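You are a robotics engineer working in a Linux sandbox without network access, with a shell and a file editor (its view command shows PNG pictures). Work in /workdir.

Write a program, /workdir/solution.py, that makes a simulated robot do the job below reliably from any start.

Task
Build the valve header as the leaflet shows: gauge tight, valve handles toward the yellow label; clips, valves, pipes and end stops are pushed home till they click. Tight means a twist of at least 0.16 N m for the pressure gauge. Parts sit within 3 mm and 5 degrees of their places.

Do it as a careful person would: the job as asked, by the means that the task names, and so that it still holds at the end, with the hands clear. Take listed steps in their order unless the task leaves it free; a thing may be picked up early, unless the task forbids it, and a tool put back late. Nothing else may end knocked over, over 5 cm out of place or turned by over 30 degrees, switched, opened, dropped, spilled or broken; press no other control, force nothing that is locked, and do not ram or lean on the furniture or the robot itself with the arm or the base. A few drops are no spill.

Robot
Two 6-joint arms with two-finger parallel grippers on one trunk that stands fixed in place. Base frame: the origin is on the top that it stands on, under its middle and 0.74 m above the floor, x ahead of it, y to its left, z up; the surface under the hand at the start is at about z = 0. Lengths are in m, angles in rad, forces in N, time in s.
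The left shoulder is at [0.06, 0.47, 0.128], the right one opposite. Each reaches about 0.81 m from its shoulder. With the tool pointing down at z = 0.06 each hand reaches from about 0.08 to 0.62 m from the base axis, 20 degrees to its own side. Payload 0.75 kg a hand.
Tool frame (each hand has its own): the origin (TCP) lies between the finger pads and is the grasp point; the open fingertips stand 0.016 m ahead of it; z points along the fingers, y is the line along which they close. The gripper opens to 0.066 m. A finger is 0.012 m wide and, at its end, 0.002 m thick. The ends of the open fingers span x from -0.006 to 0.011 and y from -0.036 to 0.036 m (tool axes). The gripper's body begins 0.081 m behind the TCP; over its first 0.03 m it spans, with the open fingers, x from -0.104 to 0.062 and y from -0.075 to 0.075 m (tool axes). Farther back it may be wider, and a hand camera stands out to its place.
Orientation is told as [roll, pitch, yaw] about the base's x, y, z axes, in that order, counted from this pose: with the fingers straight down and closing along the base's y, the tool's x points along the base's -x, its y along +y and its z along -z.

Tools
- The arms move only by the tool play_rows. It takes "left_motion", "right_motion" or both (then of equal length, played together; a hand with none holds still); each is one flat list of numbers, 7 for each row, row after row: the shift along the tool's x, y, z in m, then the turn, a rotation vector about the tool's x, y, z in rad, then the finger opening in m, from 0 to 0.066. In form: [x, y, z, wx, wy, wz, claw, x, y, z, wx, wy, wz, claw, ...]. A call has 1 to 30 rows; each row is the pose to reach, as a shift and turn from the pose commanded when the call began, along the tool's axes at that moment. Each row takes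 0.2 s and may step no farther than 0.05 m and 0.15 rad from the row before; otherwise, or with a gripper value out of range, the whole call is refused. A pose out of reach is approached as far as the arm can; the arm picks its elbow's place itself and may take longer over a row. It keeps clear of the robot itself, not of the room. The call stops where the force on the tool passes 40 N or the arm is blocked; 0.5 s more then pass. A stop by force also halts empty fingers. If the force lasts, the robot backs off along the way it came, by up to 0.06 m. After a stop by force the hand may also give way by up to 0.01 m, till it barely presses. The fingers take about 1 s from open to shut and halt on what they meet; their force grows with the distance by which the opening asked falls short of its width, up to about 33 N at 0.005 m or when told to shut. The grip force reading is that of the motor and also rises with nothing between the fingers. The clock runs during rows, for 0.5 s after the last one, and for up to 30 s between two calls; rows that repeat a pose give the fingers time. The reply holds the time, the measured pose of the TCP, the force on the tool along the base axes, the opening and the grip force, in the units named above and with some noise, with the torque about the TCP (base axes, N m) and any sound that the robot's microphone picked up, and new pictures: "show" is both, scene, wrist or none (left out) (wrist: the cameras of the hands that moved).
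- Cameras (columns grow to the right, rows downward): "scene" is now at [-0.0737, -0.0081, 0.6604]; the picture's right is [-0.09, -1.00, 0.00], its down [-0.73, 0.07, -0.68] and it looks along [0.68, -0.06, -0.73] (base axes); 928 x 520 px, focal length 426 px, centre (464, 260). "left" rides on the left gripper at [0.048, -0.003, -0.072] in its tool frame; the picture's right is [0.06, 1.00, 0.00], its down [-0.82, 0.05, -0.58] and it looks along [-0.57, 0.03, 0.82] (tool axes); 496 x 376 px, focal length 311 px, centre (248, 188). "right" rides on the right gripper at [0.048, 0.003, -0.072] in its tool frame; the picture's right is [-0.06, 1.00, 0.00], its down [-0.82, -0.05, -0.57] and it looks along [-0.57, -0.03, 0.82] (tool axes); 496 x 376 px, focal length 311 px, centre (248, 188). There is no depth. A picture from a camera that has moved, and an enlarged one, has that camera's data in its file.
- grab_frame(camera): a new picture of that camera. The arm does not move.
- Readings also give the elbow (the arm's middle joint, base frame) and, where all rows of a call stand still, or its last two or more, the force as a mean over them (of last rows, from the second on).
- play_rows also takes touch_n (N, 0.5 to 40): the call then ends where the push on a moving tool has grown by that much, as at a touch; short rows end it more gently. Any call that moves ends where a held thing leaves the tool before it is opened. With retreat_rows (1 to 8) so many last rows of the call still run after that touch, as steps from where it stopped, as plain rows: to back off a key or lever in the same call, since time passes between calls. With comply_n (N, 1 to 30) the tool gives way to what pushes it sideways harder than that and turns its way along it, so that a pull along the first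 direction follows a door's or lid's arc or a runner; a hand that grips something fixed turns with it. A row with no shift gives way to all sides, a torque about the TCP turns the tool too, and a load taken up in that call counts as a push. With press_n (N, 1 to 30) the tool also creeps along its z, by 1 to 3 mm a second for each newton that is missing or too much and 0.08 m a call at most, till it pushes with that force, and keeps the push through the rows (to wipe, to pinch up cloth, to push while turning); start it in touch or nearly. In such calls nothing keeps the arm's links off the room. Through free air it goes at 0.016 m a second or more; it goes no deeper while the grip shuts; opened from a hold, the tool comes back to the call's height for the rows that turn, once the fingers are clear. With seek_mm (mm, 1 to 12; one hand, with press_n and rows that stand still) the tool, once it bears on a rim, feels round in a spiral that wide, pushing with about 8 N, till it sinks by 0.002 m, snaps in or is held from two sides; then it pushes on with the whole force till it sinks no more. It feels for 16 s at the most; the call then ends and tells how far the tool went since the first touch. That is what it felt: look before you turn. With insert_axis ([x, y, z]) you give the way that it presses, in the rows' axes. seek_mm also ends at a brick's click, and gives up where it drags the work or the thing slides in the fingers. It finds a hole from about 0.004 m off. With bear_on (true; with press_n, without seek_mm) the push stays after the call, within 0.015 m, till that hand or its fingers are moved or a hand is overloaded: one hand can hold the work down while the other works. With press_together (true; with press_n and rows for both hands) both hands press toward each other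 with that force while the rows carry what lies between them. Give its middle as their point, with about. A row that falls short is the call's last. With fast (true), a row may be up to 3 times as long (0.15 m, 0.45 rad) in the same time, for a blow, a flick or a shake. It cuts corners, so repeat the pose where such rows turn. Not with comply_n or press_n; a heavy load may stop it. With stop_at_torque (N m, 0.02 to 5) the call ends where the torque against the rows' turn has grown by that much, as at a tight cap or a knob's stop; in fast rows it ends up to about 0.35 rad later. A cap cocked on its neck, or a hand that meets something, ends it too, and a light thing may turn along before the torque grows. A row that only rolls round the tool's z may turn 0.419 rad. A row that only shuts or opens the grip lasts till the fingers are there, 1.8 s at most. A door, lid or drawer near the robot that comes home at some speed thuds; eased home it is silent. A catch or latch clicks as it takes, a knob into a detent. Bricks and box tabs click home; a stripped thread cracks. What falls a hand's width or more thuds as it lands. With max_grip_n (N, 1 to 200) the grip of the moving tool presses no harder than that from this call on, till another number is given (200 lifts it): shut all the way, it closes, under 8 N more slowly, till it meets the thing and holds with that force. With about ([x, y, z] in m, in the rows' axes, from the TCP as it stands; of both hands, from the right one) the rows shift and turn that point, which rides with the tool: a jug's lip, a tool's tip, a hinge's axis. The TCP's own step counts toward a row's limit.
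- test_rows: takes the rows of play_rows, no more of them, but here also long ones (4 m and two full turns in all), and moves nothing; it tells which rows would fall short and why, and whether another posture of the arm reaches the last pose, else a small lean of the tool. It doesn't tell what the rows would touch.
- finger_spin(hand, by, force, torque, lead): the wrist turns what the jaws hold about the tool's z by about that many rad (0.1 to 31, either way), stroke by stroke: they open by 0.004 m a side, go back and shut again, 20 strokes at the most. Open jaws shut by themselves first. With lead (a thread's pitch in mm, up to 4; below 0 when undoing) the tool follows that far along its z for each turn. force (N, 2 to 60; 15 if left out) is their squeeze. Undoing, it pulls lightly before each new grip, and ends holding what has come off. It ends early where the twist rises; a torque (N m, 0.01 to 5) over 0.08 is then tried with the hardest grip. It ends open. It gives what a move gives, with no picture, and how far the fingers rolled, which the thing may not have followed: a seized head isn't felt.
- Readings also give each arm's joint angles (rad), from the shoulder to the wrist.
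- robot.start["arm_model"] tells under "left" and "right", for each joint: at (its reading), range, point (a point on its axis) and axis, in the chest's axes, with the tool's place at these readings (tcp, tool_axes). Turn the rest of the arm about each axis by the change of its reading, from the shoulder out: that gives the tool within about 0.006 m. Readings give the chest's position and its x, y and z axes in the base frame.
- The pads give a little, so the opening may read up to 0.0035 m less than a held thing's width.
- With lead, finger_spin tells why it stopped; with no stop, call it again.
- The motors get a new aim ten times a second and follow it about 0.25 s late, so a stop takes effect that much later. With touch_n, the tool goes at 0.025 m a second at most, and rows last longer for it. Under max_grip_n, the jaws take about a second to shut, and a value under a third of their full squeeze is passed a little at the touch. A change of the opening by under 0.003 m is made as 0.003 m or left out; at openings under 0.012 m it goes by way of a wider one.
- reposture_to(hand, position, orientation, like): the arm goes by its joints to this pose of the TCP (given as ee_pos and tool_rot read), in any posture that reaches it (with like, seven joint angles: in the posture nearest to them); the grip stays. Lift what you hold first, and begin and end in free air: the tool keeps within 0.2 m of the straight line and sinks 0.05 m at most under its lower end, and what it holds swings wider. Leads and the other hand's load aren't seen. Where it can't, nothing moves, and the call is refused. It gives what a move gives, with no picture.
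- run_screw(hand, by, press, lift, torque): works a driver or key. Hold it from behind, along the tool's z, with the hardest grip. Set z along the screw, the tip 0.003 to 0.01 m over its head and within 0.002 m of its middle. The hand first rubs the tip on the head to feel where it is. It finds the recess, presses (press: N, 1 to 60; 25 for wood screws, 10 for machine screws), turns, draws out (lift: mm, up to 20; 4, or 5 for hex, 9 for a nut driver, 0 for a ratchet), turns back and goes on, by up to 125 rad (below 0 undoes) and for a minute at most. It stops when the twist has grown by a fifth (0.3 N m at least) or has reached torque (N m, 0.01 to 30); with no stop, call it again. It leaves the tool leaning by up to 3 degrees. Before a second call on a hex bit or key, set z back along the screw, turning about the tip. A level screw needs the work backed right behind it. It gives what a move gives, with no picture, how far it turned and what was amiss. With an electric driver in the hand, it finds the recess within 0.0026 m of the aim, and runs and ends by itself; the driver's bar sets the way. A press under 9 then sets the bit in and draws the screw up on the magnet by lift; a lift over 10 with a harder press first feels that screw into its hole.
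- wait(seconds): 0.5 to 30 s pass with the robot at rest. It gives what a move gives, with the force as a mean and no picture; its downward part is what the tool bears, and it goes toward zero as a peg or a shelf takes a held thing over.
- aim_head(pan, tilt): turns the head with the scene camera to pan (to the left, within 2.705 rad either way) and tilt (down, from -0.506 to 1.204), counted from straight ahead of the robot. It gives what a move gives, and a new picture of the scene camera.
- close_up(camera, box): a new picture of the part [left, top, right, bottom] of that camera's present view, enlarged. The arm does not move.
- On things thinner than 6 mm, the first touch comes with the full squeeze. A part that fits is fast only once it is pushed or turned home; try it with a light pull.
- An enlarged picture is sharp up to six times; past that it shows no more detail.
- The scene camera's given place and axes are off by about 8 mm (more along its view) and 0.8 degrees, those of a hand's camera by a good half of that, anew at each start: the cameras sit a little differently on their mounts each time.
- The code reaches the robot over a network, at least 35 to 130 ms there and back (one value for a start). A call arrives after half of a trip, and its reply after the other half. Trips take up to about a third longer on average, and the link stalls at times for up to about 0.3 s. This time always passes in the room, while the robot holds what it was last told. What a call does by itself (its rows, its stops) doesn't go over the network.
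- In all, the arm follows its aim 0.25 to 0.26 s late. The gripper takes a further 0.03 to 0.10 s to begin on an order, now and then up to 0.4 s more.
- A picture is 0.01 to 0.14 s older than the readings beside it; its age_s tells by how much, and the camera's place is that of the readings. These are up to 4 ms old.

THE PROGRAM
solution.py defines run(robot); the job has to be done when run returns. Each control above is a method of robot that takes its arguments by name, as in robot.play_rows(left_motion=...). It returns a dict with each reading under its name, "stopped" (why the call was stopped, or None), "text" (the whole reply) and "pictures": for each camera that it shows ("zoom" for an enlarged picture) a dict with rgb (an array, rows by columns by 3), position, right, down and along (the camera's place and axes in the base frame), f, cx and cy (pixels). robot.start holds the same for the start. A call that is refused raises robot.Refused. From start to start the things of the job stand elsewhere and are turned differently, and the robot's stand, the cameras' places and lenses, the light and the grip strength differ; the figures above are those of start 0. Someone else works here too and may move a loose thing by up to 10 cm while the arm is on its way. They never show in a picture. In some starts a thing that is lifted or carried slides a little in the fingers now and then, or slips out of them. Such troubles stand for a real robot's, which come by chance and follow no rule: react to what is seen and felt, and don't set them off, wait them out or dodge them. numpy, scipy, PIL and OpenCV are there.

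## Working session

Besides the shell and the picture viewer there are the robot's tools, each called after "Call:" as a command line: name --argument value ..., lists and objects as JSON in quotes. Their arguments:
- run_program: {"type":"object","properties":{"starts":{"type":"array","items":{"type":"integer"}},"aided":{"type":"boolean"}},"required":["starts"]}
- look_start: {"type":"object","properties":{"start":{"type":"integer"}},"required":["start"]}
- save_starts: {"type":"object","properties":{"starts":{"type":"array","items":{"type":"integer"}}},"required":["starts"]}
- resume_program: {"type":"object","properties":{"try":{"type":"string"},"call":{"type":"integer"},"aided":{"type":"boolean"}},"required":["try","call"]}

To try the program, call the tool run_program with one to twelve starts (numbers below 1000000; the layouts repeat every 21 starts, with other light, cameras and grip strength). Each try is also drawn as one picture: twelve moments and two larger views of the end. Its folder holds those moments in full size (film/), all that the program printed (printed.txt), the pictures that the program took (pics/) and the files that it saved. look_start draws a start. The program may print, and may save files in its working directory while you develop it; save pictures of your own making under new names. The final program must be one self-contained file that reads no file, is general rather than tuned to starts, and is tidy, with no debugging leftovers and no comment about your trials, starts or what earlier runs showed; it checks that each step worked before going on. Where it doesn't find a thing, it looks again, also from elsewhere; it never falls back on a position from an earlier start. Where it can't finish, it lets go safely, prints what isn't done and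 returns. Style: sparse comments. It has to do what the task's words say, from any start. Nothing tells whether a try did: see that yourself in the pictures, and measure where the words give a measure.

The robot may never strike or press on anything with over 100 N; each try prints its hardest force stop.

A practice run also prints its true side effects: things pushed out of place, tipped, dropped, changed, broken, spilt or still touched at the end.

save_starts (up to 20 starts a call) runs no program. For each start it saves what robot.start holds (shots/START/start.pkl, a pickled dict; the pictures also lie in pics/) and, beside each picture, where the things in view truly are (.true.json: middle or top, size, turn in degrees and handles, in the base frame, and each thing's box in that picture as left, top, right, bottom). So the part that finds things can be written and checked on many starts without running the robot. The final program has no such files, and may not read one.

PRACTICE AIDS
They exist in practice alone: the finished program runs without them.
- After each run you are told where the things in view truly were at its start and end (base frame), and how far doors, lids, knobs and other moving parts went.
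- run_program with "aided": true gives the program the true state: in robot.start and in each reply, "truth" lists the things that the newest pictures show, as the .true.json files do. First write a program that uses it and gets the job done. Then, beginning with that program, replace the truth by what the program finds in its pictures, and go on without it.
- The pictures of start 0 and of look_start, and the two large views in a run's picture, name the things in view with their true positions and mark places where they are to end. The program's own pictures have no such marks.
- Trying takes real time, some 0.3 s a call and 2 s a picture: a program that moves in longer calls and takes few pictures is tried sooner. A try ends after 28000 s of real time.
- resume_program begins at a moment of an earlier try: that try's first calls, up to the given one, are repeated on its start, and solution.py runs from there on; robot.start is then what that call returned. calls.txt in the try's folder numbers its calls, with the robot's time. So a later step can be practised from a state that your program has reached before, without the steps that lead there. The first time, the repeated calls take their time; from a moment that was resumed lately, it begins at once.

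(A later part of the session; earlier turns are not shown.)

```bash
cd /workdir && cat src/e_bench.py && cat dev/rep.py && cat dev/tail.py && cat dev/full.py
```

```text
# ---------------------------------------------------------------- the bench

TABLE = np.array([[200., -570], [695, 570]])
FOUND, SURE = .48, .65


class Bench:
    """Where everything is, as last seen."""

    def __init__(self):
        self.board = self.mount = None
        self.table, self.clutter = TABLE, []
        self.parts = make_parts()

    def __getitem__(self, name):
        return next(p for p in self.parts if p.name == name)

    def base(self):
        return None if self.board is None else BOARD.at(self.board) + MOUNT.at(self.mount)

    def shape(self, *without):
        placed = [p.shape.at(p.T) for p in self.parts if p.T is not None and p not in without]
        return join([self.base()] + self.clutter + placed)

    def ground(self, P):
        if self.board is None:
            return BOARD_TOP + 0 * P[..., 0]
        x, y, _ = apply(inv(self.board), P).T
        on_board = (BOARD_X[0] < x) & (x < BOARD_X[1]) & (np.abs(y) < BOARD_Y)
        return BOARD_TOP * on_board + 16 * ((np.abs(x) < 55) & (np.abs(y) < 170))

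    def on_table(self, p, slack=0):
        inside = (p[:2] > self.table[0] - slack).all() and (p[:2] < self.table[1] + slack).all()
        return inside and (self.ground(p) > 0 or all(leaflet.gaps(p) > 25 for leaflet in self.clutter[:1]))

    def straddles(self, part, T):
        return np.ptp(self.ground(apply(T, part.skin))) > 0

    def tipped(self, part, T):
        """How a part at T comes to rest, hanging over an edge if need be."""
        for _ in range(3):
            c, P = part.centre(T), apply(T, part.skin)
            lift = np.c_[np.ones(len(P)), np.cross(P - c, Z)[:, :2]]
            z, *w = linprog([1, 0, 0], -lift, P[:, 2] - self.ground(P), bounds=[(None, None), (-.2, .2), (-.2, .2)]).x
            T = shifted(turn([*w, 0], c) @ T, z * Z)
        return T

    def settled(self, part, T, ray):
        """The pose T, slid along the line of sight till the part lies on what is under it."""
        under = self.base().only(self.base().kind == BOX).near(part.centre(T), part.radius + 40)
        step = ray / abs(ray[2])
        P = apply(T, part.skin)
        for s in np.arange(P[:, 2].min() + 1, -30, -.5):
            if under.distance(P + s * step).min(initial=9) > (-3.5 if s > P[:, 2].min() else -1.3):
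                break
        return shifted(T, (s - 1) * step)


class Search:
    """Looks for a part in one view, by the colours that the known things leave unexplained."""

    def __init__(self, view, bench, part, hidden=None, near=None):
        self.view, self.bench, self.part, self.near = view, bench, part, near
        self.known = join([bench.shape(part), hidden])
        self.cell = max(1.4, part.radius / 22)
        far = view.depth(view.on_level(view.size / 2, 20)) if near is None else max(view.depth(near), 60)
        self.scale = max(1., self.cell * view.f / far)
        size = tuple(np.round(view.size / self.scale).astype(int))
        cells = (np.dstack(np.meshgrid(*map(np.arange, size))) + .5) * self.scale
        P = view.on_level(cells, 25)[..., :2]
        table = (view.rays(cells)[..., 2] < 0) & (P > bench.table[0] - 60).all(-1) & (P < bench.table[1] + 60).all(-1) | (near is not None)
        self.maps = {s: cv2.resize(view.map(s), size, interpolation=cv2.INTER_AREA) * table for s in part.stuffs}
        self.free = np.ones(size[::-1], np.float32)
        if self.known is not None:
            k = self.known
            top = k.hulls()[..., 2].max(1)
            flat = (k.stuff == WOOD) | ((top < BOARD_TOP + 18) & (k.half.max(1) > 60) & (k.half.max(1) < 200))
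            self.free -= view.paint(k.only(~flat), self.scale)
            for s in self.maps:
                same = (k.stuff == s) | ((s == GREY) & (k.stuff == BLACK))
                self.maps[s] *= self.free * (1 - cv2.dilate(view.paint(k.only(same), self.scale), np.ones((3, 3))))
        self.any = np.max(list(self.maps.values()), 0)

    def seeds(self):
        view, near, blur = self.view, self.near, self.part.radius / self.cell / 2.5
        heat = np.prod([cv2.GaussianBlur(m, (0, 0), blur) for m in self.maps.values()], 0) ** (1 / len(self.maps))
        if len(self.maps) == 1:
            heat = heat - cv2.GaussianBlur(self.any, (0, 0), 2.5 * blur)
        rows, columns = np.nonzero((heat == cv2.dilate(heat, np.ones((int(3 * blur) | 1,) * 2))) & (heat > .02))
        out = []
        for i in np.argsort(-heat[rows, columns]):
            uv = (np.array([columns[i], rows[i]]) + .5) * self.scale - .5
            p = view.on_level(uv, 25)
            if view.rays(uv)[2] < 0 and self.bench.on_table(p, self.part.radius / 4) and (near is None or norm((p - near)[:2]) < self.part.radius + 15):
                out.append(uv)
        return out[:4]

    def match(self, T, reach):
        """How well the colours agree with the part at T, at the best shift within reach cells."""
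        view, shape = self.view, self.part.shape.at(T)
        uv = (view.project(shape.hulls().reshape(-1, 3)) + .5) / self.scale - .5
        lo = np.maximum(np.floor(uv.min(0)) - 3, -reach).astype(int)
        hi = np.minimum(np.ceil(uv.max(0)) + 4, np.array(self.free.shape[::-1]) + reach).astype(int)
        if (hi - lo).min() < 4:
            return -1., np.zeros(2)
        grid = np.dstack(np.meshgrid(np.arange(lo[0], hi[0]), np.arange(lo[1], hi[1])))
        first, far = shape.cast(view.eye, view.eye + view.rays((grid.reshape(-1, 2) + .5) * self.scale - .5))
        label = np.where(np.isfinite(far), shape.stuff[first], -1).reshape(grid.shape[:2])
        inside = (label >= 0) & (label < WOOD)
        rim = (cv2.dilate((label >= 0).astype(np.uint8), np.ones((7, 7))) > 0) & (label < 0)

        def total(image, template):
            window = cv2.warpAffine(image, np.c_[np.eye(2), reach - lo], tuple(hi - lo + 2 * reach), flags=cv2.INTER_NEAREST)
            return cv2.matchTemplate(window, template.astype(np.float32), cv2.TM_CCORR)

        score = sum(total(m, label == s) for s, m in self.maps.items()) - .25 * total(self.free, inside)
        shown = inside.sum() if reach else .3 * inside.sum() + .7 * total(self.free, inside)
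        score = score / (shown + 1) - .6 * total(self.any, rim) / (rim.sum() + 1)
        _, best, _, at = cv2.minMaxLoc(score.astype(np.float32))
        return best, (np.array(at) - reach) * self.scale

    def placed(self, rest, uv):
        height = self.part.centre(rest)[2]
        level = self.bench.ground(self.view.on_level(uv, BOARD_TOP + height))
        return shifted(rest, self.view.on_level(uv, level + height) - height * Z)

    def variants(self, T):
        """T, and how else the part may lie and look much the same: by an edge, or one spigot on."""
        part, out = self.part, [T]
        if part.kind == 'header':
            return [T @ pose(y * Y) for y in (0, -55, 55)]
        ray = part.centre(T) - self.view.eye
        T = turn(part.lean(T), part.centre(T)) @ T
        for v in [0 * X] + [by * way for by in (9, -9, 18, -18) for way in (X, Y)]:
            if self.bench.straddles(part, shifted(T, v)):
                levels = [shifted(T, (z - part.foot(T)) * Z) for z in (0, BOARD_TOP)]
                for A in levels + [shifted(self.bench.tipped(part, shifted(T, v)), -v)]:
                    A = shifted(A, (part.centre(A) - part.centre(T))[2] * (ray / ray[2] - Z))
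                    if all(angle(A[2, :3], B[2, :3]) > 5 * DEG or abs(part.foot(A) - part.foot(B)) > 10 for B in out):
                        out.append(A)
        return out

    def polish(self, T, shift=2., spin=7., tilt=1.5):
        """The part's pose near T, and how sure that is."""
        part = self.part
        tilt = max(tilt, 7 * (part.radius < 100 and norm(part.lean(T)) > 5 * DEG))
        S = leeway([shift, shift, .3 if self.view.eye[2] > 500 else 1.2], [tilt, tilt, spin])
        fit = Fit([self.view], part.shape, T, S, self.known, part.middle, tries=200)
        return fit.score + .6 * self.match(fit.T, 0)[0] - .002 * fit.x @ fit.x - self.oddness(fit.T, T), fit.T

    def oddness(self, T, guess):
        """How far a pose leans, above all unexpectedly, lies inside other things or hangs in the air."""
        part, lean = self.part, norm(self.part.lean(T))
        leaning = [.06, .11] @ ramp(np.array([lean, min(lean, angle(T[2, :3], guess[2, :3]))]), 4 * DEG, 10 * DEG)
        if self.known is None or part.kind == 'pipe':
            return leaning
        inside = self.known.near(part.centre(T), part.radius).distance(apply(T, part.skin)).min(0, initial=0)
        return leaning + 1.5 * ramp(inside, -3, -6).mean() + .15 * (9 < part.foot(T) - self.bench.ground(part.centre(T)) < 19)

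    def visible(self, T):
        P = apply(T, self.part.skin)
        return np.mean((self.known.cast(self.view.eye, P)[1] > .985) & self.view.inside(self.view.project(P)))

    def candidates(self):
        """The best pose at each likely place, the surest first."""
        step = 7.5 if self.part.radius > 100 else 15
        places = []
        for uv in self.seeds():
            matches = [(*self.match(self.placed(rest, uv), 16), rest) for rest in self.part.lying(step)]
            places.append(sorted(((s, self.placed(rest, uv + shift)) for s, shift, rest in matches), key=lambda g: -g[0]))
        least, out = max([.08] + [.4 * guesses[0][0] for guesses in places]), []
        for guesses in places:
            chosen = []
            for score, T in guesses:
                alike = [C for C in chosen if norm(C[2, :3] - T[2, :3]) < .1]
                if score > max(least, .55 * guesses[0][0]) and len(alike) < 2 and all(unlike(self.part, T, C) > 1 for C in chosen):
                    chosen.append(T)
            poses = [A for i, T in enumerate(chosen) for A in (self.variants(T) if i < 3 else [T])]
            out.append(surest(self.polish(T, self.cell * 1.5, step / 2) for T in poses))
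        return sorted((f for f in out if f[1] is not None and self.bench.on_table(self.part.centre(f[1]))), key=lambda f: -f[0])

    def find(self):
        """The surest pose; a part that fits badly may lean on something."""
        score, T = surest(self.candidates())
        if .2 < score < .6:
            leaning = surest(self.polish(T, 3, 10, 14) for _ in range(3))
            if leaning[0] > score:
                return leaning
        return score, T

    def explained(self, T):
        """How much of the picture's edges a pose accounts for."""
        return Fit([self.view], self.part.shape, T, leeway(.2, .2), self.known, self.part.middle, False).explained


def surest(found):
    return max(found, key=lambda f: f[0], default=(0., None))


def unlike(part, A, B):
    """How far two poses of a part differ; 1 is 10 mm or 35 degrees."""
    turned = np.arccos(np.clip((np.einsum('ij,nij->n', A[:3, :3], (B @ part.twins)[:, :3, :3]).max() - 1) / 2, -1, 1))
    return max(norm(part.centre(A) - part.centre(B)) / 10, turned / (35 * DEG))
exec(open('/workdir/dev/util.py').read())
import types, os
def episodes(run):
    out=[]; F=open(f'/workdir/runs/{run}/episodes.pkl','rb')
    while True:
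        try: e=pickle.load(F); e['run']=run; out.append(e)
        except Exception: return out
def pic(run,d): return dict(d,rgb=cv2.imread(f'/workdir/runs/{run}/'+d['file'])[...,::-1].copy())
class Out(Exception): pass
class Player:
    Refused=KeyError
    def __init__(s,e): s.e=e; s.i=0; s.start=pickle.load(open('/workdir/shots/0/start.pkl','rb'))
    def nxt(s,key):
        if s.i>=len(s.e['pics']): raise Out
        s.i+=1; return {'pictures':{key:pic(s.e['run'],s.e['pics'][s.i-1])}}
    def grab_frame(s,camera): return s.nxt(camera)
    def close_up(s,**k): return s.nxt('zoom')
    def aim_head(s,**k): return s.nxt('scene')
def cam(d):
    if d is None: return None
    v=object.__new__(View); vars(v).update(d); return v
def restore(e):
    L,a,k=pickle.loads(e['head']); job=Job(Player(e)); b=job.bench
    b.board,b.mount=L['board'],L['mount']; b.clutter=[Shape(arrays=c) for c in L['clutter']]
    if b.board is not None: b.table=TABLE+[b.board[0,3]-425,0]
    for p,d in zip(b.parts,L['parts']): vars(p).update(d)
    for h,d in zip(job.hands,L['hands']): vars(h).update(d); h.held=h.held and b[h.held]; h.wide=cam(h.wide)
    vars(job.eyes).update(L['eyes']); job.eyes.wide=cam(job.eyes.wide)
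    def dec(x):
        if x[0]=='View': v=View(pic(e['run'],x[1][0]),x[1][1]); v.T=x[2]; return v
        if x[0]=='Part': return b[x[1]]
        if x[0]=='Hand': return job.hands[x[1]=='right']
        if x[0]=='Shape': return Shape(arrays=x[1])
        if x[0]=='Pic': return pic(e['run'],x[1])
        if x[0]=='List': return [dec(y) for y in x[1]]
        return x[1]
    return job,[dec(x) for x in a],{n:dec(x) for n,x in k.items()}
def replay(e):
    job,a,k=restore(e); return job,a,getattr(job.eyes,e['name'])(*a,**k)
def ep(run,n,name=None): return [e for e in episodes(run) if e['n']==n and name in (None,e['name'])][0]
def things(e):
    t=e['truth'] or []; return t['things'] if isinstance(t,dict) else t
def D(A,B): v,w=gap(A,B); return f'{v.round(1)}{(w/DEG).round(1)}'
class Mosaic(Player):
    """serves scene close-ups from all the scene pictures of an episode"""
    def __init__(s,e,wide=None):
        Player.__init__(s,e); s.P=sorted((pic(e['run'],d) for d in e['pics']),key=lambda p:p['f']); s.w=wide or dict(f=s.P[0]['f'],centre=np.array([s.P[0]['cx'],s.P[0]['cy']])-.5)
    def aim_head(s,**k): return {'pictures':{'scene':s.P[0]}}
    def close_up(s,camera,box):
        k=928/(box[2]-box[0]); f=s.w['f']*k; c=(s.w['centre']+.5-box[:2])*k; out=np.zeros((520,928,3),np.uint8)
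        for p in s.P:
            a=f/p['f']
            if a<.7: continue
            M=np.c_[np.eye(2)*a,c-.5-a*(np.array([p['cx'],p['cy']])-.5)]
            cv2.warpAffine(p['rgb'],M,(928,520),out,cv2.INTER_CUBIC,cv2.BORDER_TRANSPARENT)
        return {'pictures':{'zoom':dict(s.P[0],rgb=out,f=f,cx=c[0],cy=c[1])}}
def tr_of(th,part,T=None):
    c=[t for t in th if part.kind in t['name'] and (part.colour or '') in t['name'] and 'mount' not in t['name'] and 'board' not in t['name']]
    T=part.T if T is None else T
    return min(c,key=lambda t:norm(np.array(t['centre'])*1e3-part.centre(T))) if c and T is not None else None
def alltruth(st):
    out={}
    for k in (st%21,st%21+21):
        if k<40:
            for c in ('scene','left','right'):
                for t in json.load(open(f'/workdir/shots/{k}/pics/000_{c}.true.json'))['things']:
                    out[t['name'],round(t['centre'][0],2) if 'clip' in t['name'] else 0,round(t['centre'][1],1) if 'clip' in t['name'] else 0]=t
    return list(out.values())


# ======== DEV
import sys, pickle, time, os, traceback, json
np.set_printoptions(precision=1,suppress=True,linewidth=200)
LOGF=open('log.txt','w'); T00=time.time()
def log(*a): print(f'[{PX.n}]',*a,file=LOGF,flush=True)
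class Proxy:
    n=0; truth=None; clock=0
    def bind(s,r,n0): s.r=r; s.start=r.start; s.Refused=r.Refused; s.n=n0; s.n0=n0; s.wait_t=0
    def __getattr__(s,k):
        if k.startswith('__') or k=='r': raise AttributeError(k)
        def call(**kw):
            t=time.time(); rep=getattr(s.r,k)(**kw); s.n+=1; s.wait_t+=time.time()-t
            s.clock=rep.get('clock',s.clock)
            if rep.get('truth'): s.truth=rep['truth']
            for cam,pic in (rep.get('pictures') or {}).items():
                name=f'p{s.n:04d}_{cam}.png'; cv2.imwrite(name,np.ascontiguousarray(pic['rgb'][...,::-1]),[cv2.IMWRITE_PNG_COMPRESSION,1]); pic['file']=name; PICS.append({a:b for a,b in pic.items() if a!='rgb'})
            odd=[l for l in rep['text'].splitlines() if l.strip() and not l.startswith(('left_','right_','clock','chest','head pan','left joints','right joints','truth','stopped','stops so far')) and 'pics/' not in l and k not in ('close_up','grab_frame')]
            if odd or rep['stopped']: log('   !',k,(rep['stopped'] or '')[:110],odd)
            return rep
        return call
    def __reduce__(s): return (getpx,())
def getpx(): return PX
PX=Proxy(); PICS=[]
def draw(view,items,others=None):
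    im=np.ascontiguousarray((view.rgb()[...,::-1]*255).astype(np.uint8))
    for i,sh in enumerate(items):
        e=Edges(view,sh,others,2000)
        for u,b in zip(e.uv,e.border): cv2.circle(im,tuple((u*8).astype(int)),6,[(0,255,0),(255,0,255)][i%2] if b else (0,160,255),-1,cv2.LINE_AA,3)
    return im
def tru(part):
    th=PX.truth or []
    th=th['things'] if isinstance(th,dict) else th
    c=[t for t in th if part.kind in t['name'] and (part.colour or '') in t['name'] and 'mount' not in t['name'] and 'board' not in t['name']]
    c=sorted(c,key=lambda t:-t['centre'][2] if not(part.home) else norm(np.array(t['centre'])*1e3-part.centre()))[:1]
    return ' '.join(f"true{np.array(t['centre'])*1e3} {t['yaw']} {t['tilt']}" for t in c)
def wrap(cls,name,after=None,before=None):
    f=getattr(cls,name)
    def g(*a,**k):
        b=before(*a,**k) if before else None
        r=f(*a,**k)
        if after: after(r,b,*a,**k)
        return r
    setattr(cls,name,g)
def D(A,B): v,w=gap(A,B); return f'{v}{w/DEG}'
LAST=[]
wrap(Fit,'__init__',lambda r,b,s,*a,**k:(LAST.append(s),LAST.__delitem__(slice(0,-16))))
def snap(tag,fit):
    for i,v in enumerate(fit.views): cv2.imwrite(f'o{PX.n:04d}_{tag}{i}.jpg',draw(v,[fit.shape.at(fit.T)],fit.others))
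wrap(Eyes,'locate',lambda r,b,s,h,*a,**k:(log('  locate',h.name,'%.2f n%d'%(LAST[-1].score,LAST[-1].count),D(b,h.pose())),snap('loc',LAST[-1])),lambda s,h,*a,**k:h.pose())
wrap(Eyes,'calibrate',lambda r,b,s,h,*a:log('lens',h.name,D(h.told_lens,h.lens),h.error[:6]/DEG,h.error[6:9]))
def _spot(r,b,s,view,part,hidden,T=None,*a):
    if T is not None:
        log('  spot',part.name,r is not None and D(T,r))
        if r is not None: cv2.imwrite(f'o{PX.n:04d}_spot.jpg',draw(view,[part.shape.at(r)],hidden))
wrap(Eyes,'spot',_spot)
wrap(Eyes,'check_grip',lambda r,b,s,h,*a:(log('  grip %.2f w%.1f'%(r,h.width),D(inv(b),inv(h.grip)),tru(h.held)),snap('grip',LAST[-1])),lambda s,h,*a:h.grip)
wrap(Eyes,'held_pose',lambda r,b,s,h,spot,*a:(log('  held %.2f'%r[1],'off',r[0][:3,3]-spot,'tilt',r[0][:2,2]/DEG,'yaw %.1f'%(np.arctan2(r[0][1,0],r[0][0,0])/DEG),'dgrip',D(inv(b),inv(h.grip)),tru(h.held)),snap('heldA',LAST[-2-11*(h.held.kind=='valve')]),snap('heldB',LAST[-1])),lambda s,h,*a:h.grip)
wrap(Job,'choose',lambda r,b,s,p:log('plan',r.part.name,r.hand.name,'w',r.width,'firm',r.firm,'cost %.1f'%r.cost,'z',(r.part.T@r.grip)[:3,2]*10,'at',r.part.centre(),r.way is not None and r.way[-1],'%.0fs'%(time.time()-b)),lambda s,p:time.time())
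wrap(Eyes,'facing',lambda r,b,s,h,v:(log('NOTE facing',v.name,'%.1f'%(gap(s.bench['header'].T,v.T)[1][2]/DEG),'%.2f %.2f'%(LAST[-12].score,max(f.score for f in LAST[-11:])),tru(v)),snap('face',max(LAST[-11:],key=lambda f:f.score))))
wrap(Planner,'put',lambda r,b,s,h,f:log(' put',r[2],r[0][:3,3],'z',(r[0]@r[1]@h.grip)[:3,2]*10,'%.0fs'%(time.time()-b)),lambda *a:time.time())
wrap(Hand,'slide',lambda r,b,s,T,*a,**k:log('    slide',D(T,s.pose()),'F',s.force,'load %.1f'%s.load))
wrap(Hand,'jaws',lambda r,b,s,o,**k:log('    jaws',o,'-> %.1f'%s.width,s.reply[s.name+'_finger_force']))
SERVO=open('servo.pkl','wb')
wrap(Hand,'follow',lambda r,b,s,path,*a,**k:(pickle.dump(dict(side=s.side,q0=b[0],c0=b[1],path=np.array(path),cmd=inverse(s.side,s.aim)[0],q=s.q,load=s.load,trim=b[2],force=s.force,held=s.held and s.held.name),SERVO),SERVO.flush()),lambda s,*a,**k:(s.q,inverse(s.side,s.aim)[0],s.trim.copy()))
wrap(Hand,'bear',lambda r,b,s,f:log('    bear',f,D(b,s.pose()),'F',s.force,s.heard),lambda s,f:s.pose())
wrap(Hand,'tap',lambda r,b,s,T,*a:log('    tap',(T-TOOL_[0])[:2,3],'->',((s.pose()-TOOL_[0])@inv(s.grip))[:3,3],'F',s.force))
TOOL_=[0]
wrap(Hand,'wriggle',lambda r,b,s,T,*a:log('    wrig ->',((s.pose()-TOOL_[0])@inv(s.grip))[:3,3],'F',s.force))
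wrap(Job,'sway',lambda r,b,s,c,p:log('NOTE sway',c,r,'%.2f'%LAST[-3+list(COLOURS).index(c)].score,tru(s.bench[c+(' pipe' if s.bench[c+' pipe'].home else ' valve')])))
wrap(Job,'feel',lambda r,b,s,h,tool,m:log('NOTE feel',h.held.name,bool(r),len(NT)),lambda s,h,tool,m:(TOOL_.__setitem__(0,tool),NT.clear()))
NT=[]; wrap(Hand,'tap',lambda *a:NT.append(1))
wrap(Hand,'twist',lambda r,b,s,*a:log('    twist %.2f q5 %.2f -> %.2f z %.1f'%(abs(s.torque[2])-.16,b,s.q[5],s.pose()[2,3])),lambda s,*a:s.q[5])
wrap(Hand,'wind',lambda r,b,s,*a:log('NOTE wound %.1f'%(r[0]/DEG),r[1]))
wrap(Eyes,'ends',lambda r,b,s,v,p,*a:p.kind=='gauge' and log('  ends gauge lead %.2f'%p.lead) or p.kind=='valve' and log('  ends',p.name,'%.2f %.2f lead %.2f'%(LAST[-2].score,LAST[-1].score,p.lead),r[:3,2]*10))
wrap(Eyes,'seated',lambda r,b,s,p:(log('NOTE seated',p.name,r,'%.2f %.2f'%(LAST[-2].score,LAST[-1].score),D(b,LAST[-1].T),p.T is not None and tru(p)),snap('seat',LAST[-1])),lambda s,p:p.T)
wrap(Eyes,'inspect',lambda r,b,s,p,poses,h=None:log('  inspect',p.name,len(poses),h and h.name,p.T is not None and (p.centre(),p.T[:3,2]*10)))
def _bench(r,b,s):
    log('mount',s.bench.mount[:3,3],'clutter',[c.c[0] for c in s.bench.clutter])
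    for p in s.bench.parts: log(' ',p.name,p.T is not None and (p.centre(),p.T[:3,2]*10))
    cv2.imwrite('o0000_bench.jpg',draw(s.wide,[s.bench.shape()]))
wrap(Eyes,'find_bench',_bench)
def save(job,tag,extra=None):
    for v in [job.eyes.wide]+[h.wide for h in job.hands]: v.fields={}; v.stuff=v.smooth=v.raw=v.lines=None
    for h in job.hands: h.reply={}
    pickle.dump((PX.n,todict(job),extra),open(f'state{PX.n}.pkl','wb')); log('SAVED',tag,PX.n,tru(job.bench[tag]) if tag in ORDER else '','t=%.0f real=%.0f robot=%.0f'%(PX.clock,time.time()-T00,PX.wait_t))
CL={c.__name__:c for c in (Job,Eyes,Hand,Bench,Part,Shape,View,Grips)}
def todict(o,memo=None):
    memo={} if memo is None else memo
    if id(o) in memo: return memo[id(o)]
    if o is PX: return '<robot>'
    if type(o).__name__ in CL:
        d=memo[id(o)]={'__cls':type(o).__name__}
        d.update({k:todict(v,memo) for k,v in vars(o).items() if k not in ('grips','marks')}); return d
    if isinstance(o,list): l=memo[id(o)]=[]; l+=[todict(v,memo) for v in o]; return l
    return o
def fromdict(o,memo):
    if id(o) in memo: return memo[id(o)]
    if isinstance(o,str) and o=='<robot>': return PX
    if isinstance(o,dict) and '__cls' in o:
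        x=memo[id(o)]=object.__new__(CL[o['__cls']]); x.marks=None
        vars(x).update({k:fromdict(v,memo) for k,v in o.items() if k!='__cls'}); return x
    if isinstance(o,list): l=memo[id(o)]=[]; l+=[fromdict(v,memo) for v in o]; return l
    return o
def load(robot,path):
    robot=getattr(robot,'r',robot)
    n,d,extra=pickle.load(open(path,'rb')); PX.bind(robot,n); job=fromdict(d,{})
    for p,new in zip(job.bench.parts,make_parts()):
        vars(p).update({k:v for k,v in vars(new).items() if k not in vars(p) or k in('shape','skin','rests','twins','middle','radius')})
    job.hands[0].other,job.hands[1].other=job.hands[::-1]; job.bench.table=TABLE+[job.bench.board[0,3]-425,0]
    for o,new in zip([job]+job.hands,[{'failed':[]}]+[dict(astray=False,told_lens=pose([48,3*h.side,-72],frame([-.5749,-.0343*h.side,.8175],[-.0598*h.side,.9982,0]))) for h in job.hands]): vars(o).update({k:v for k,v in new.items() if k not in vars(o)})
    JOB.append(job)
    return job,extra
EPI=open('episodes.pkl','wb'); JOB=[]; DEPTH_=[0]
wrap(View,'__init__',lambda r,b,s,pic,gain=1.:setattr(s,'src',({a:b for a,b in pic.items() if a!='rgb'},gain)))
def light(job):
    b=job.bench; cam=lambda v:v and dict(T=v.T,f=v.f,centre=v.centre,size=v.size)
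    return dict(board=b.board,mount=b.mount,clutter=[c.arrays for c in b.clutter],parts=[{k:v for k,v in vars(p).items() if k in('T','home','lead','hints','missed','last','set_in','used','failed')} for p in b.parts],
      hands=[dict({k:v for k,v in vars(h).items() if k not in('robot','other','reply','wide','held')},held=h.held and h.held.name,wide=cam(getattr(h,'wide',None))) for h in job.hands],
      eyes=dict({k:v for k,v in vars(job.eyes).items() if k not in ('robot','bench','hands','wide')},wide=cam(getattr(job.eyes,'wide',None))))
def enc(a):
    if isinstance(a,View): return ('View',a.src,a.T)
    if isinstance(a,Part): return ('Part',a.name)
    if isinstance(a,Hand): return ('Hand',a.name)
    if isinstance(a,Shape): return ('Shape',a.arrays)
    if isinstance(a,dict): return ('Pic',{k:v for k,v in a.items() if k!='rgb'})
    if isinstance(a,(list,tuple)): return ('List',[enc(x) for x in a])
    return ('',a)
def record(name):
    f=getattr(Eyes,name)
    def g(s,*a,**k):
        if DEPTH_[0]: return f(s,*a,**k)
        head=pickle.dumps((light(JOB[0]),[enc(x) for x in a],{n:enc(x) for n,x in k.items()})); i=len(PICS); DEPTH_[0]=1
        try: return f(s,*a,**k)
        finally: DEPTH_[0]=0; pickle.dump(dict(name=name,n=PX.n,head=head,pics=PICS[i:],truth=PX.truth),EPI); EPI.flush()
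    setattr(Eyes,name,g)
for name in ('find_bench','calibrate','locate','spot','ends','check_grip','held_pose','inspect','survey','seated','leans','facing'): record(name)
wrap(Job,'__init__',lambda r,b,s,*a:JOB.append(s))
class Done(BaseException): pass
def print(*a,**k):
    if k: return __import__('builtins').print(*a,**k)
    log('PRINT',*a); FAULTS.append(a)
    if sys.exc_info()[0] not in (None,Trouble): log('Traceback BUG',traceback.format_exc())
    if len(FAULTS)>MAXF: raise Done
FAULTS=[]; MAXF=12
def run(robot):
    PX.bind(robot,0)
    try: main(PX)
    except Done: log('DONE')
    except Exception: s=traceback.format_exc(); log(s); print(s[-200:],flush=True)
    log('END t=%.0f real=%.0f robot=%.0f'%(PX.clock,time.time()-T00,PX.wait_t))
def finish(job):
    for name in ORDER:
        part=job.bench[name]
        if not part.home:
            job.persist(job.install,name,20); save(job,name)
    for name in ORDER[-3:]: job.persist(job.upright,name,4)
def finish(job):
    for name in ORDER:
        part=job.bench[name]
        if not part.home:
            job.persist(job.install,name,20)
            if 'valve' in name: job.persist(job.square,name,6)
            save(job,name)
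    for name in ORDER[-3:]: job.persist(job.upright,name,4)
def main(robot):
    job=Job(robot); job.prepare(); save(job,'prep'); finish(job)
```

```bash
cd /workdir && ls -t /tmp/*.py | head -5 && cat $(ls -t /tmp/*.py | head -1) && cat dev/util.py | head -30 && ls runs | tail -40 && cat src/b_parts.py
```

```text
/tmp/g.py
/tmp/e.py
/tmp/lf.py
/tmp/mem.py
/tmp/t.py
exec(open('/workdir/dev/rep.py').read())
run='067_start221'; ims=[]
for e in episodes(run):
    if e['name']=='spot' and 88<e['n']<150:
        job,a,k=restore(e); view,part,hidden,T,enough=a; t0=time.time()
        view.learn(GREY,part.shape.at(T),hidden); dt=time.time()-t0
        s=Search(view,job.bench,part,hidden,part.centre(T)); sc,A=s.polish(T,3)
        print(e['n'],'score %.2f match %.2f edges %.1f'%(sc,s.match(A,0)[0],s.explained(A)),D(T,A),'%.2fs'%dt)
        ims+=[draw(view,[part.shape.at(A)],hidden),cv2.cvtColor(view.stuff[GREY],cv2.COLOR_GRAY2BGR)]
mont(ims[:12],'/tmp/m.png',4,.7)
import sys,glob,json,pickle,time
sys.path.insert(0,'/workdir/dev')
for f in sorted(glob.glob('/workdir/src/*.py')): exec(compile(open(f).read(),f,'exec'))
from mont import mont
np.set_printoptions(precision=2,suppress=True,linewidth=170)
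def loadpic(f):
    d=json.load(open(f[:-4]+'.json')); d['rgb']=cv2.imread(f)[...,::-1].copy(); return d
def draw(view,items,others=None,k=1,gamma=1):
    im=cv2.resize(np.ascontiguousarray((255*(view.raw[...,::-1]/255.)**gamma).astype(np.uint8)),None,fx=k,fy=k,interpolation=cv2.INTER_CUBIC)
    for i,sh in enumerate(items):
        e=Edges(view,sh,others,2000)
        for u,b in zip(e.uv,e.border): cv2.circle(im,tuple(((u+.5)*k*8-4).astype(int)),7,[(0,255,0),(255,0,255),(255,255,0)][i%3] if b else (0,160,255),-1,cv2.LINE_AA,3)
    return im
NAME={-1:'left',1:'right'}
def readT(r,s): return pose(np.array(r[NAME[s]+'_ee_pos'])*1e3,Rotation.from_euler('xyz',r[NAME[s]+'_tool_rot']).as_matrix()@DOWN)
def readq(r,s): return np.delete(np.array(r[NAME[s]+'_joint angles']),2)
def truth(s): return {(t['name'],i):t for i,t in enumerate(json.load(open(f'/workdir/shots/{s}/pics/000_scene.true.json'))['things'])}
057_start102
057_start103
057_start104
057_start1041
057_start105
057_start1057
057_start1059
057_start106
057_start1061
057_start108
059_start106
060_start106
061_start106
062_start106
063_start104
064_start104
065_start105
065_start1057
065_start1059
065_start106
065_start110
065_start123
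065_start124
065_start129
066_start212
066_start214
066_start216
066_start218
066_start220
066_start221
066_start222
066_start223
067_start1061
067_start221
067_start224
067_start225
067_start226
067_start227
067_start230
067_start242


# ---------------------------------------------------------------- the parts

BOARD_TOP, RAISED = 14., 36.
BOARD_X, BOARD_Y = (-105., 225.), 350.
COLOURS = {'blue': BLUE, 'white': WHITE, 'red': RED}
HOLDER_X = {'blue': -55., 'white': 20., 'red': 95.}
SPIGOT_Y = {'blue': 32., 'white': -23., 'red': -78.}
STUD_Y, SADDLE_Y = 86.3, 125.3


def board_shape():
    s = [box(BOARD_X, BOARD_Y, (-BOARD_TOP, 0), WOOD), rod(5, 0, 8, WOOD, np.array([175., 310, 0]))]
    for a in (-1, 1):
        s += [box((56 * a, 68 * a), 30, (0, 8.5), WOOD), box(30, (171 * a, 183 * a), (0, 8.5), WOOD)]
    for x in HOLDER_X.values():
        s += [rod(7, 0, 11, WOOD, np.array([x, -235, 0])), rod(15, 0, 17, WOOD, np.array([x, 235, 0]))]
    return Shape(s)


def mount_shape():
    s = [box(55, 170, (0, 16), WHITE), box((31, 51), 65, (15, 16.1), BRASS)]
    for y in (-SADDLE_Y, SADDLE_Y):
        span = (y - 12.3, y + 12.3)
        s.append(box(22.6, span, (16, 28), BLACK))
        for a in (-1, 1):
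            s += [box((13.5 * a, 19.9 * a), span, (28, 53.5), BLACK), box((15.5 * a, 19.4 * a), span, (52.5, 55.5), BLACK)]
            s += [box((19.9 * a, 22.6 * a), (y + 10.6 * b, y + 12.3 * b), (28, 50.5), BLACK) for b in (-1, 1)]
    return Shape(s)


def header_shape():
    s = [box(12.7, 140, 12.7, BRASS), rod(11.7, -168, -150, BRASS, axis=Y), rod(6.9, 12.7, 24.5, BRASS, STUD_Y * Y)]
    for a in (-1, 1):
        s += [box(16, (140 * a, 149 * a), 14.8, BRASS), box(14.8, (140 * a, 149 * a), 16, BRASS),
              box(14.8, (145 * a, 150 * a), 14.8, BRASS)]
    for y in SPIGOT_Y.values():
        s += [rod(10.3, 12.7, 16, BRASS, y * Y), rod(7.9, 16, 32, COPPER, y * Y), rod(6.9, 31, 33, COPPER, y * Y)]
    return Shape(s)


def clip_shape():
    return Shape([box(22.35, 9.8, (13, 18.5), GREY)] + [box((20 * a, 22.8 * a), 9.8, (0, 13), GREY) for a in (-1, 1)])


def gauge_shape():
    return Shape([rod(10.7, 0, 15.5, BRASS), rod(5.4, 15.5, 21, BRASS), rod(25, -8.5, 12, BLACK, 45 * Z, X),
                  rod(23, -10.5, -8, BLACK, 45 * Z, X), rod(23, 11, 12.2, PLAIN, 45 * Z, X)])


def valve_shape(c):
    return Shape([rod(12, .7, 16.8, c), rod(11.3, 0, 1, c), rod(11.3, 16.8, 43.8, BRASS), rod(12, 43.8, 61.3, c),
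                  rod(11.3, 61, 62, c), rod(4.8, 10, 19, BRASS, 30 * Z, X), box((18.3, 25), 5.1, (12.6, 47.2), c),
                  ring(7.8, 0, c), ring(7.8, 62, c)])


def handle_shape(c):
    """The valve's handle with its rounded edges."""
    edges = [rod(2, 18, 24.2, c, np.array([0, y, z]), X) for y in (-3, 3) for z in (15, 45)]
    return Shape([rod(4.6, 10, 18, BRASS, 30 * Z, X), box((17.1, 25.1), 3.3, (14.5, 45.5), c), box((18, 24.2), 5, (15, 45), c)] + edges)


def pipe_shape(c):
    return Shape([rod(8, 0, 85, c), ring(5.7, 0, c), ring(5.7, 85, c)])


def stop_shape(c):
    return Shape([rod(12, .5, 3.5, c), rod(12, 3.5, 7.8, PLAIN), rod(12, 7.8, 16, c), rod(12, 16, 19.8, c),
                  rod(10, 19.8, 22, c), ring(8, .5, c)])


def leaflet_shape():
    """The leaflet on its stand, with the stand's two ribs and the shade between them."""
    ribs = [slab([-87, y, 4], [-28, y, 215], X, 2, 1, PLAIN) for y in (-126, 126)]
    return Shape([slab([95, 0, 8], [-55, 0, 265], X, -3, (-210, 210), WHITE), box((-97, 90), 210, (0, 4), PLAIN),
                  box((-25, 85), 125, (4, 4.3), BLACK)] + ribs)


def tray_shape():
    walls = [box(*spans, (0, 26), RED) for a in (-1, 1) for spans in (((56 * a, 60 * a), 60), (60, (56 * a, 60 * a)))]
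    return Shape([box(60, 60, (0, 3), RED)] + walls)


BOARD, MOUNT, LEAFLET, TRAY = board_shape(), mount_shape(), leaflet_shape(), tray_shape()
FLIP = turn(PI * Z)
UPEND = {'valve': turn(PI * X, 31 * Z), 'pipe': turn(PI * X, 42.5 * Z)}
LOOKALIKE = {'valve': UPEND['valve'], 'gauge': turn(PI * Z, .4 * X)}


class Part:
    """A loose thing: its shape, the ways it can lie (ups), and the turns that leave it looking the same (twins)."""

    def __init__(self, name, shape, middle, ups, twins=(), colour=None):
        self.name, self.shape, self.middle, self.colour = name, shape, np.array(middle, float), colour
        self.kind = name.split()[-1]
        self.weight = {'header': 5.3, 'gauge': .7, 'valve': .4}.get(self.kind, .1)
        self.round = self.kind in ('pipe', 'stop')
        self.twins = np.array([np.eye(4)] + list(twins))
        self.stuffs = [s for s in np.unique(shape.stuff) if s < WOOD]
        P = np.concatenate([shape.points(*shape.outline(d * 1e4)[:2]) for d in (X, Y, X + Y, X - Y)])
        tips = (P @ np.r_[np.eye(3), -np.eye(3)].T).argmax(0)
        self.skin = P[np.r_[np.unique(np.round(P / 3.5), axis=0, return_index=True)[1], tips]]
        self.radius = np.linalg.norm(self.skin - self.middle, axis=1).max()
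        self.rests = []
        for up in ups:
            R = frame(up, Z if abs(up[2]) < .9 else X).T
            self.rests.append(pose(np.r_[-(R @ self.middle)[:2], -(P @ R[2]).min()], R))
        self.T, self.last, self.hints, self.missed = None, None, [], []
        self.home, self.set_in, self.lead = False, 0, 0.
        self.used, self.failed = [], []

    def forget(self):
        self.last, self.T = self.last if self.T is None else self.T, None

    def doubt(self):
        """Forgets the pose; from now on only a sure sighting counts at this place."""
        self.missed.append(self.centre())
        self.forget()

    def foot(self, T):
        return apply(T, self.skin)[:, 2].min()

    def lean(self, T):
        """The turn that takes a pose to the nearest way of lying on a level top."""
        turns = np.r_[self.twins, [LOOKALIKE.get(self.kind, np.eye(4))]]
        ups = np.concatenate([(rest @ turns)[:, 2, :3] for rest in self.rests]) @ T[:3, :3].T
        return swing(ups[ups[:, 2].argmax()], Z)

    def centre(self, T=None):
        return apply(self.T if T is None else T, self.middle)

    def lying(self, step, both_ends=False):
        """Its poses on a level top, with the middle over the origin."""
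        out = []
        upended = [rest @ UPEND[self.kind] for rest in self.rests if both_ends and self.kind == 'valve']
        for rest in self.rests + upended:
            whole = step if self.round and abs(rest[2, 2]) > .9 else 180 if self.kind == 'clip' and rest[2, 2] else 360
            out += [turn(a * DEG * Z) @ rest for a in np.arange(0, whole, step)]
        return out


def make_parts():
    spins = [turn(a * DEG * Z) for a in range(15, 360, 15)]
    upended = [UPEND['pipe'] @ A for A in [np.eye(4)] + spins]
    parts = [Part('header', header_shape(), (0, -3, 0), (Z, X, -X))]
    for colour, c in COLOURS.items():
        parts.append(Part(colour + ' pipe', pipe_shape(c), 42.5 * Z, (Z, X), spins + upended, colour))
    for colour, c in COLOURS.items():
        parts.append(Part(colour + ' valve', valve_shape(c), (2, 0, 31), ((-.28, .96, 0), Z), (), colour))
    parts.append(Part('gauge', gauge_shape(), 38 * Z, (Z, X, -X)))
    for which in ('first', 'second'):
        parts.append(Part(which + ' clip', clip_shape(), 12 * Z, (Z, -Z, Y, X), [FLIP]))
    for colour, c in COLOURS.items():
        parts.append(Part(colour + ' stop', stop_shape(c), 11 * Z, (Z, -Z, X), spins, colour))
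    return parts
```

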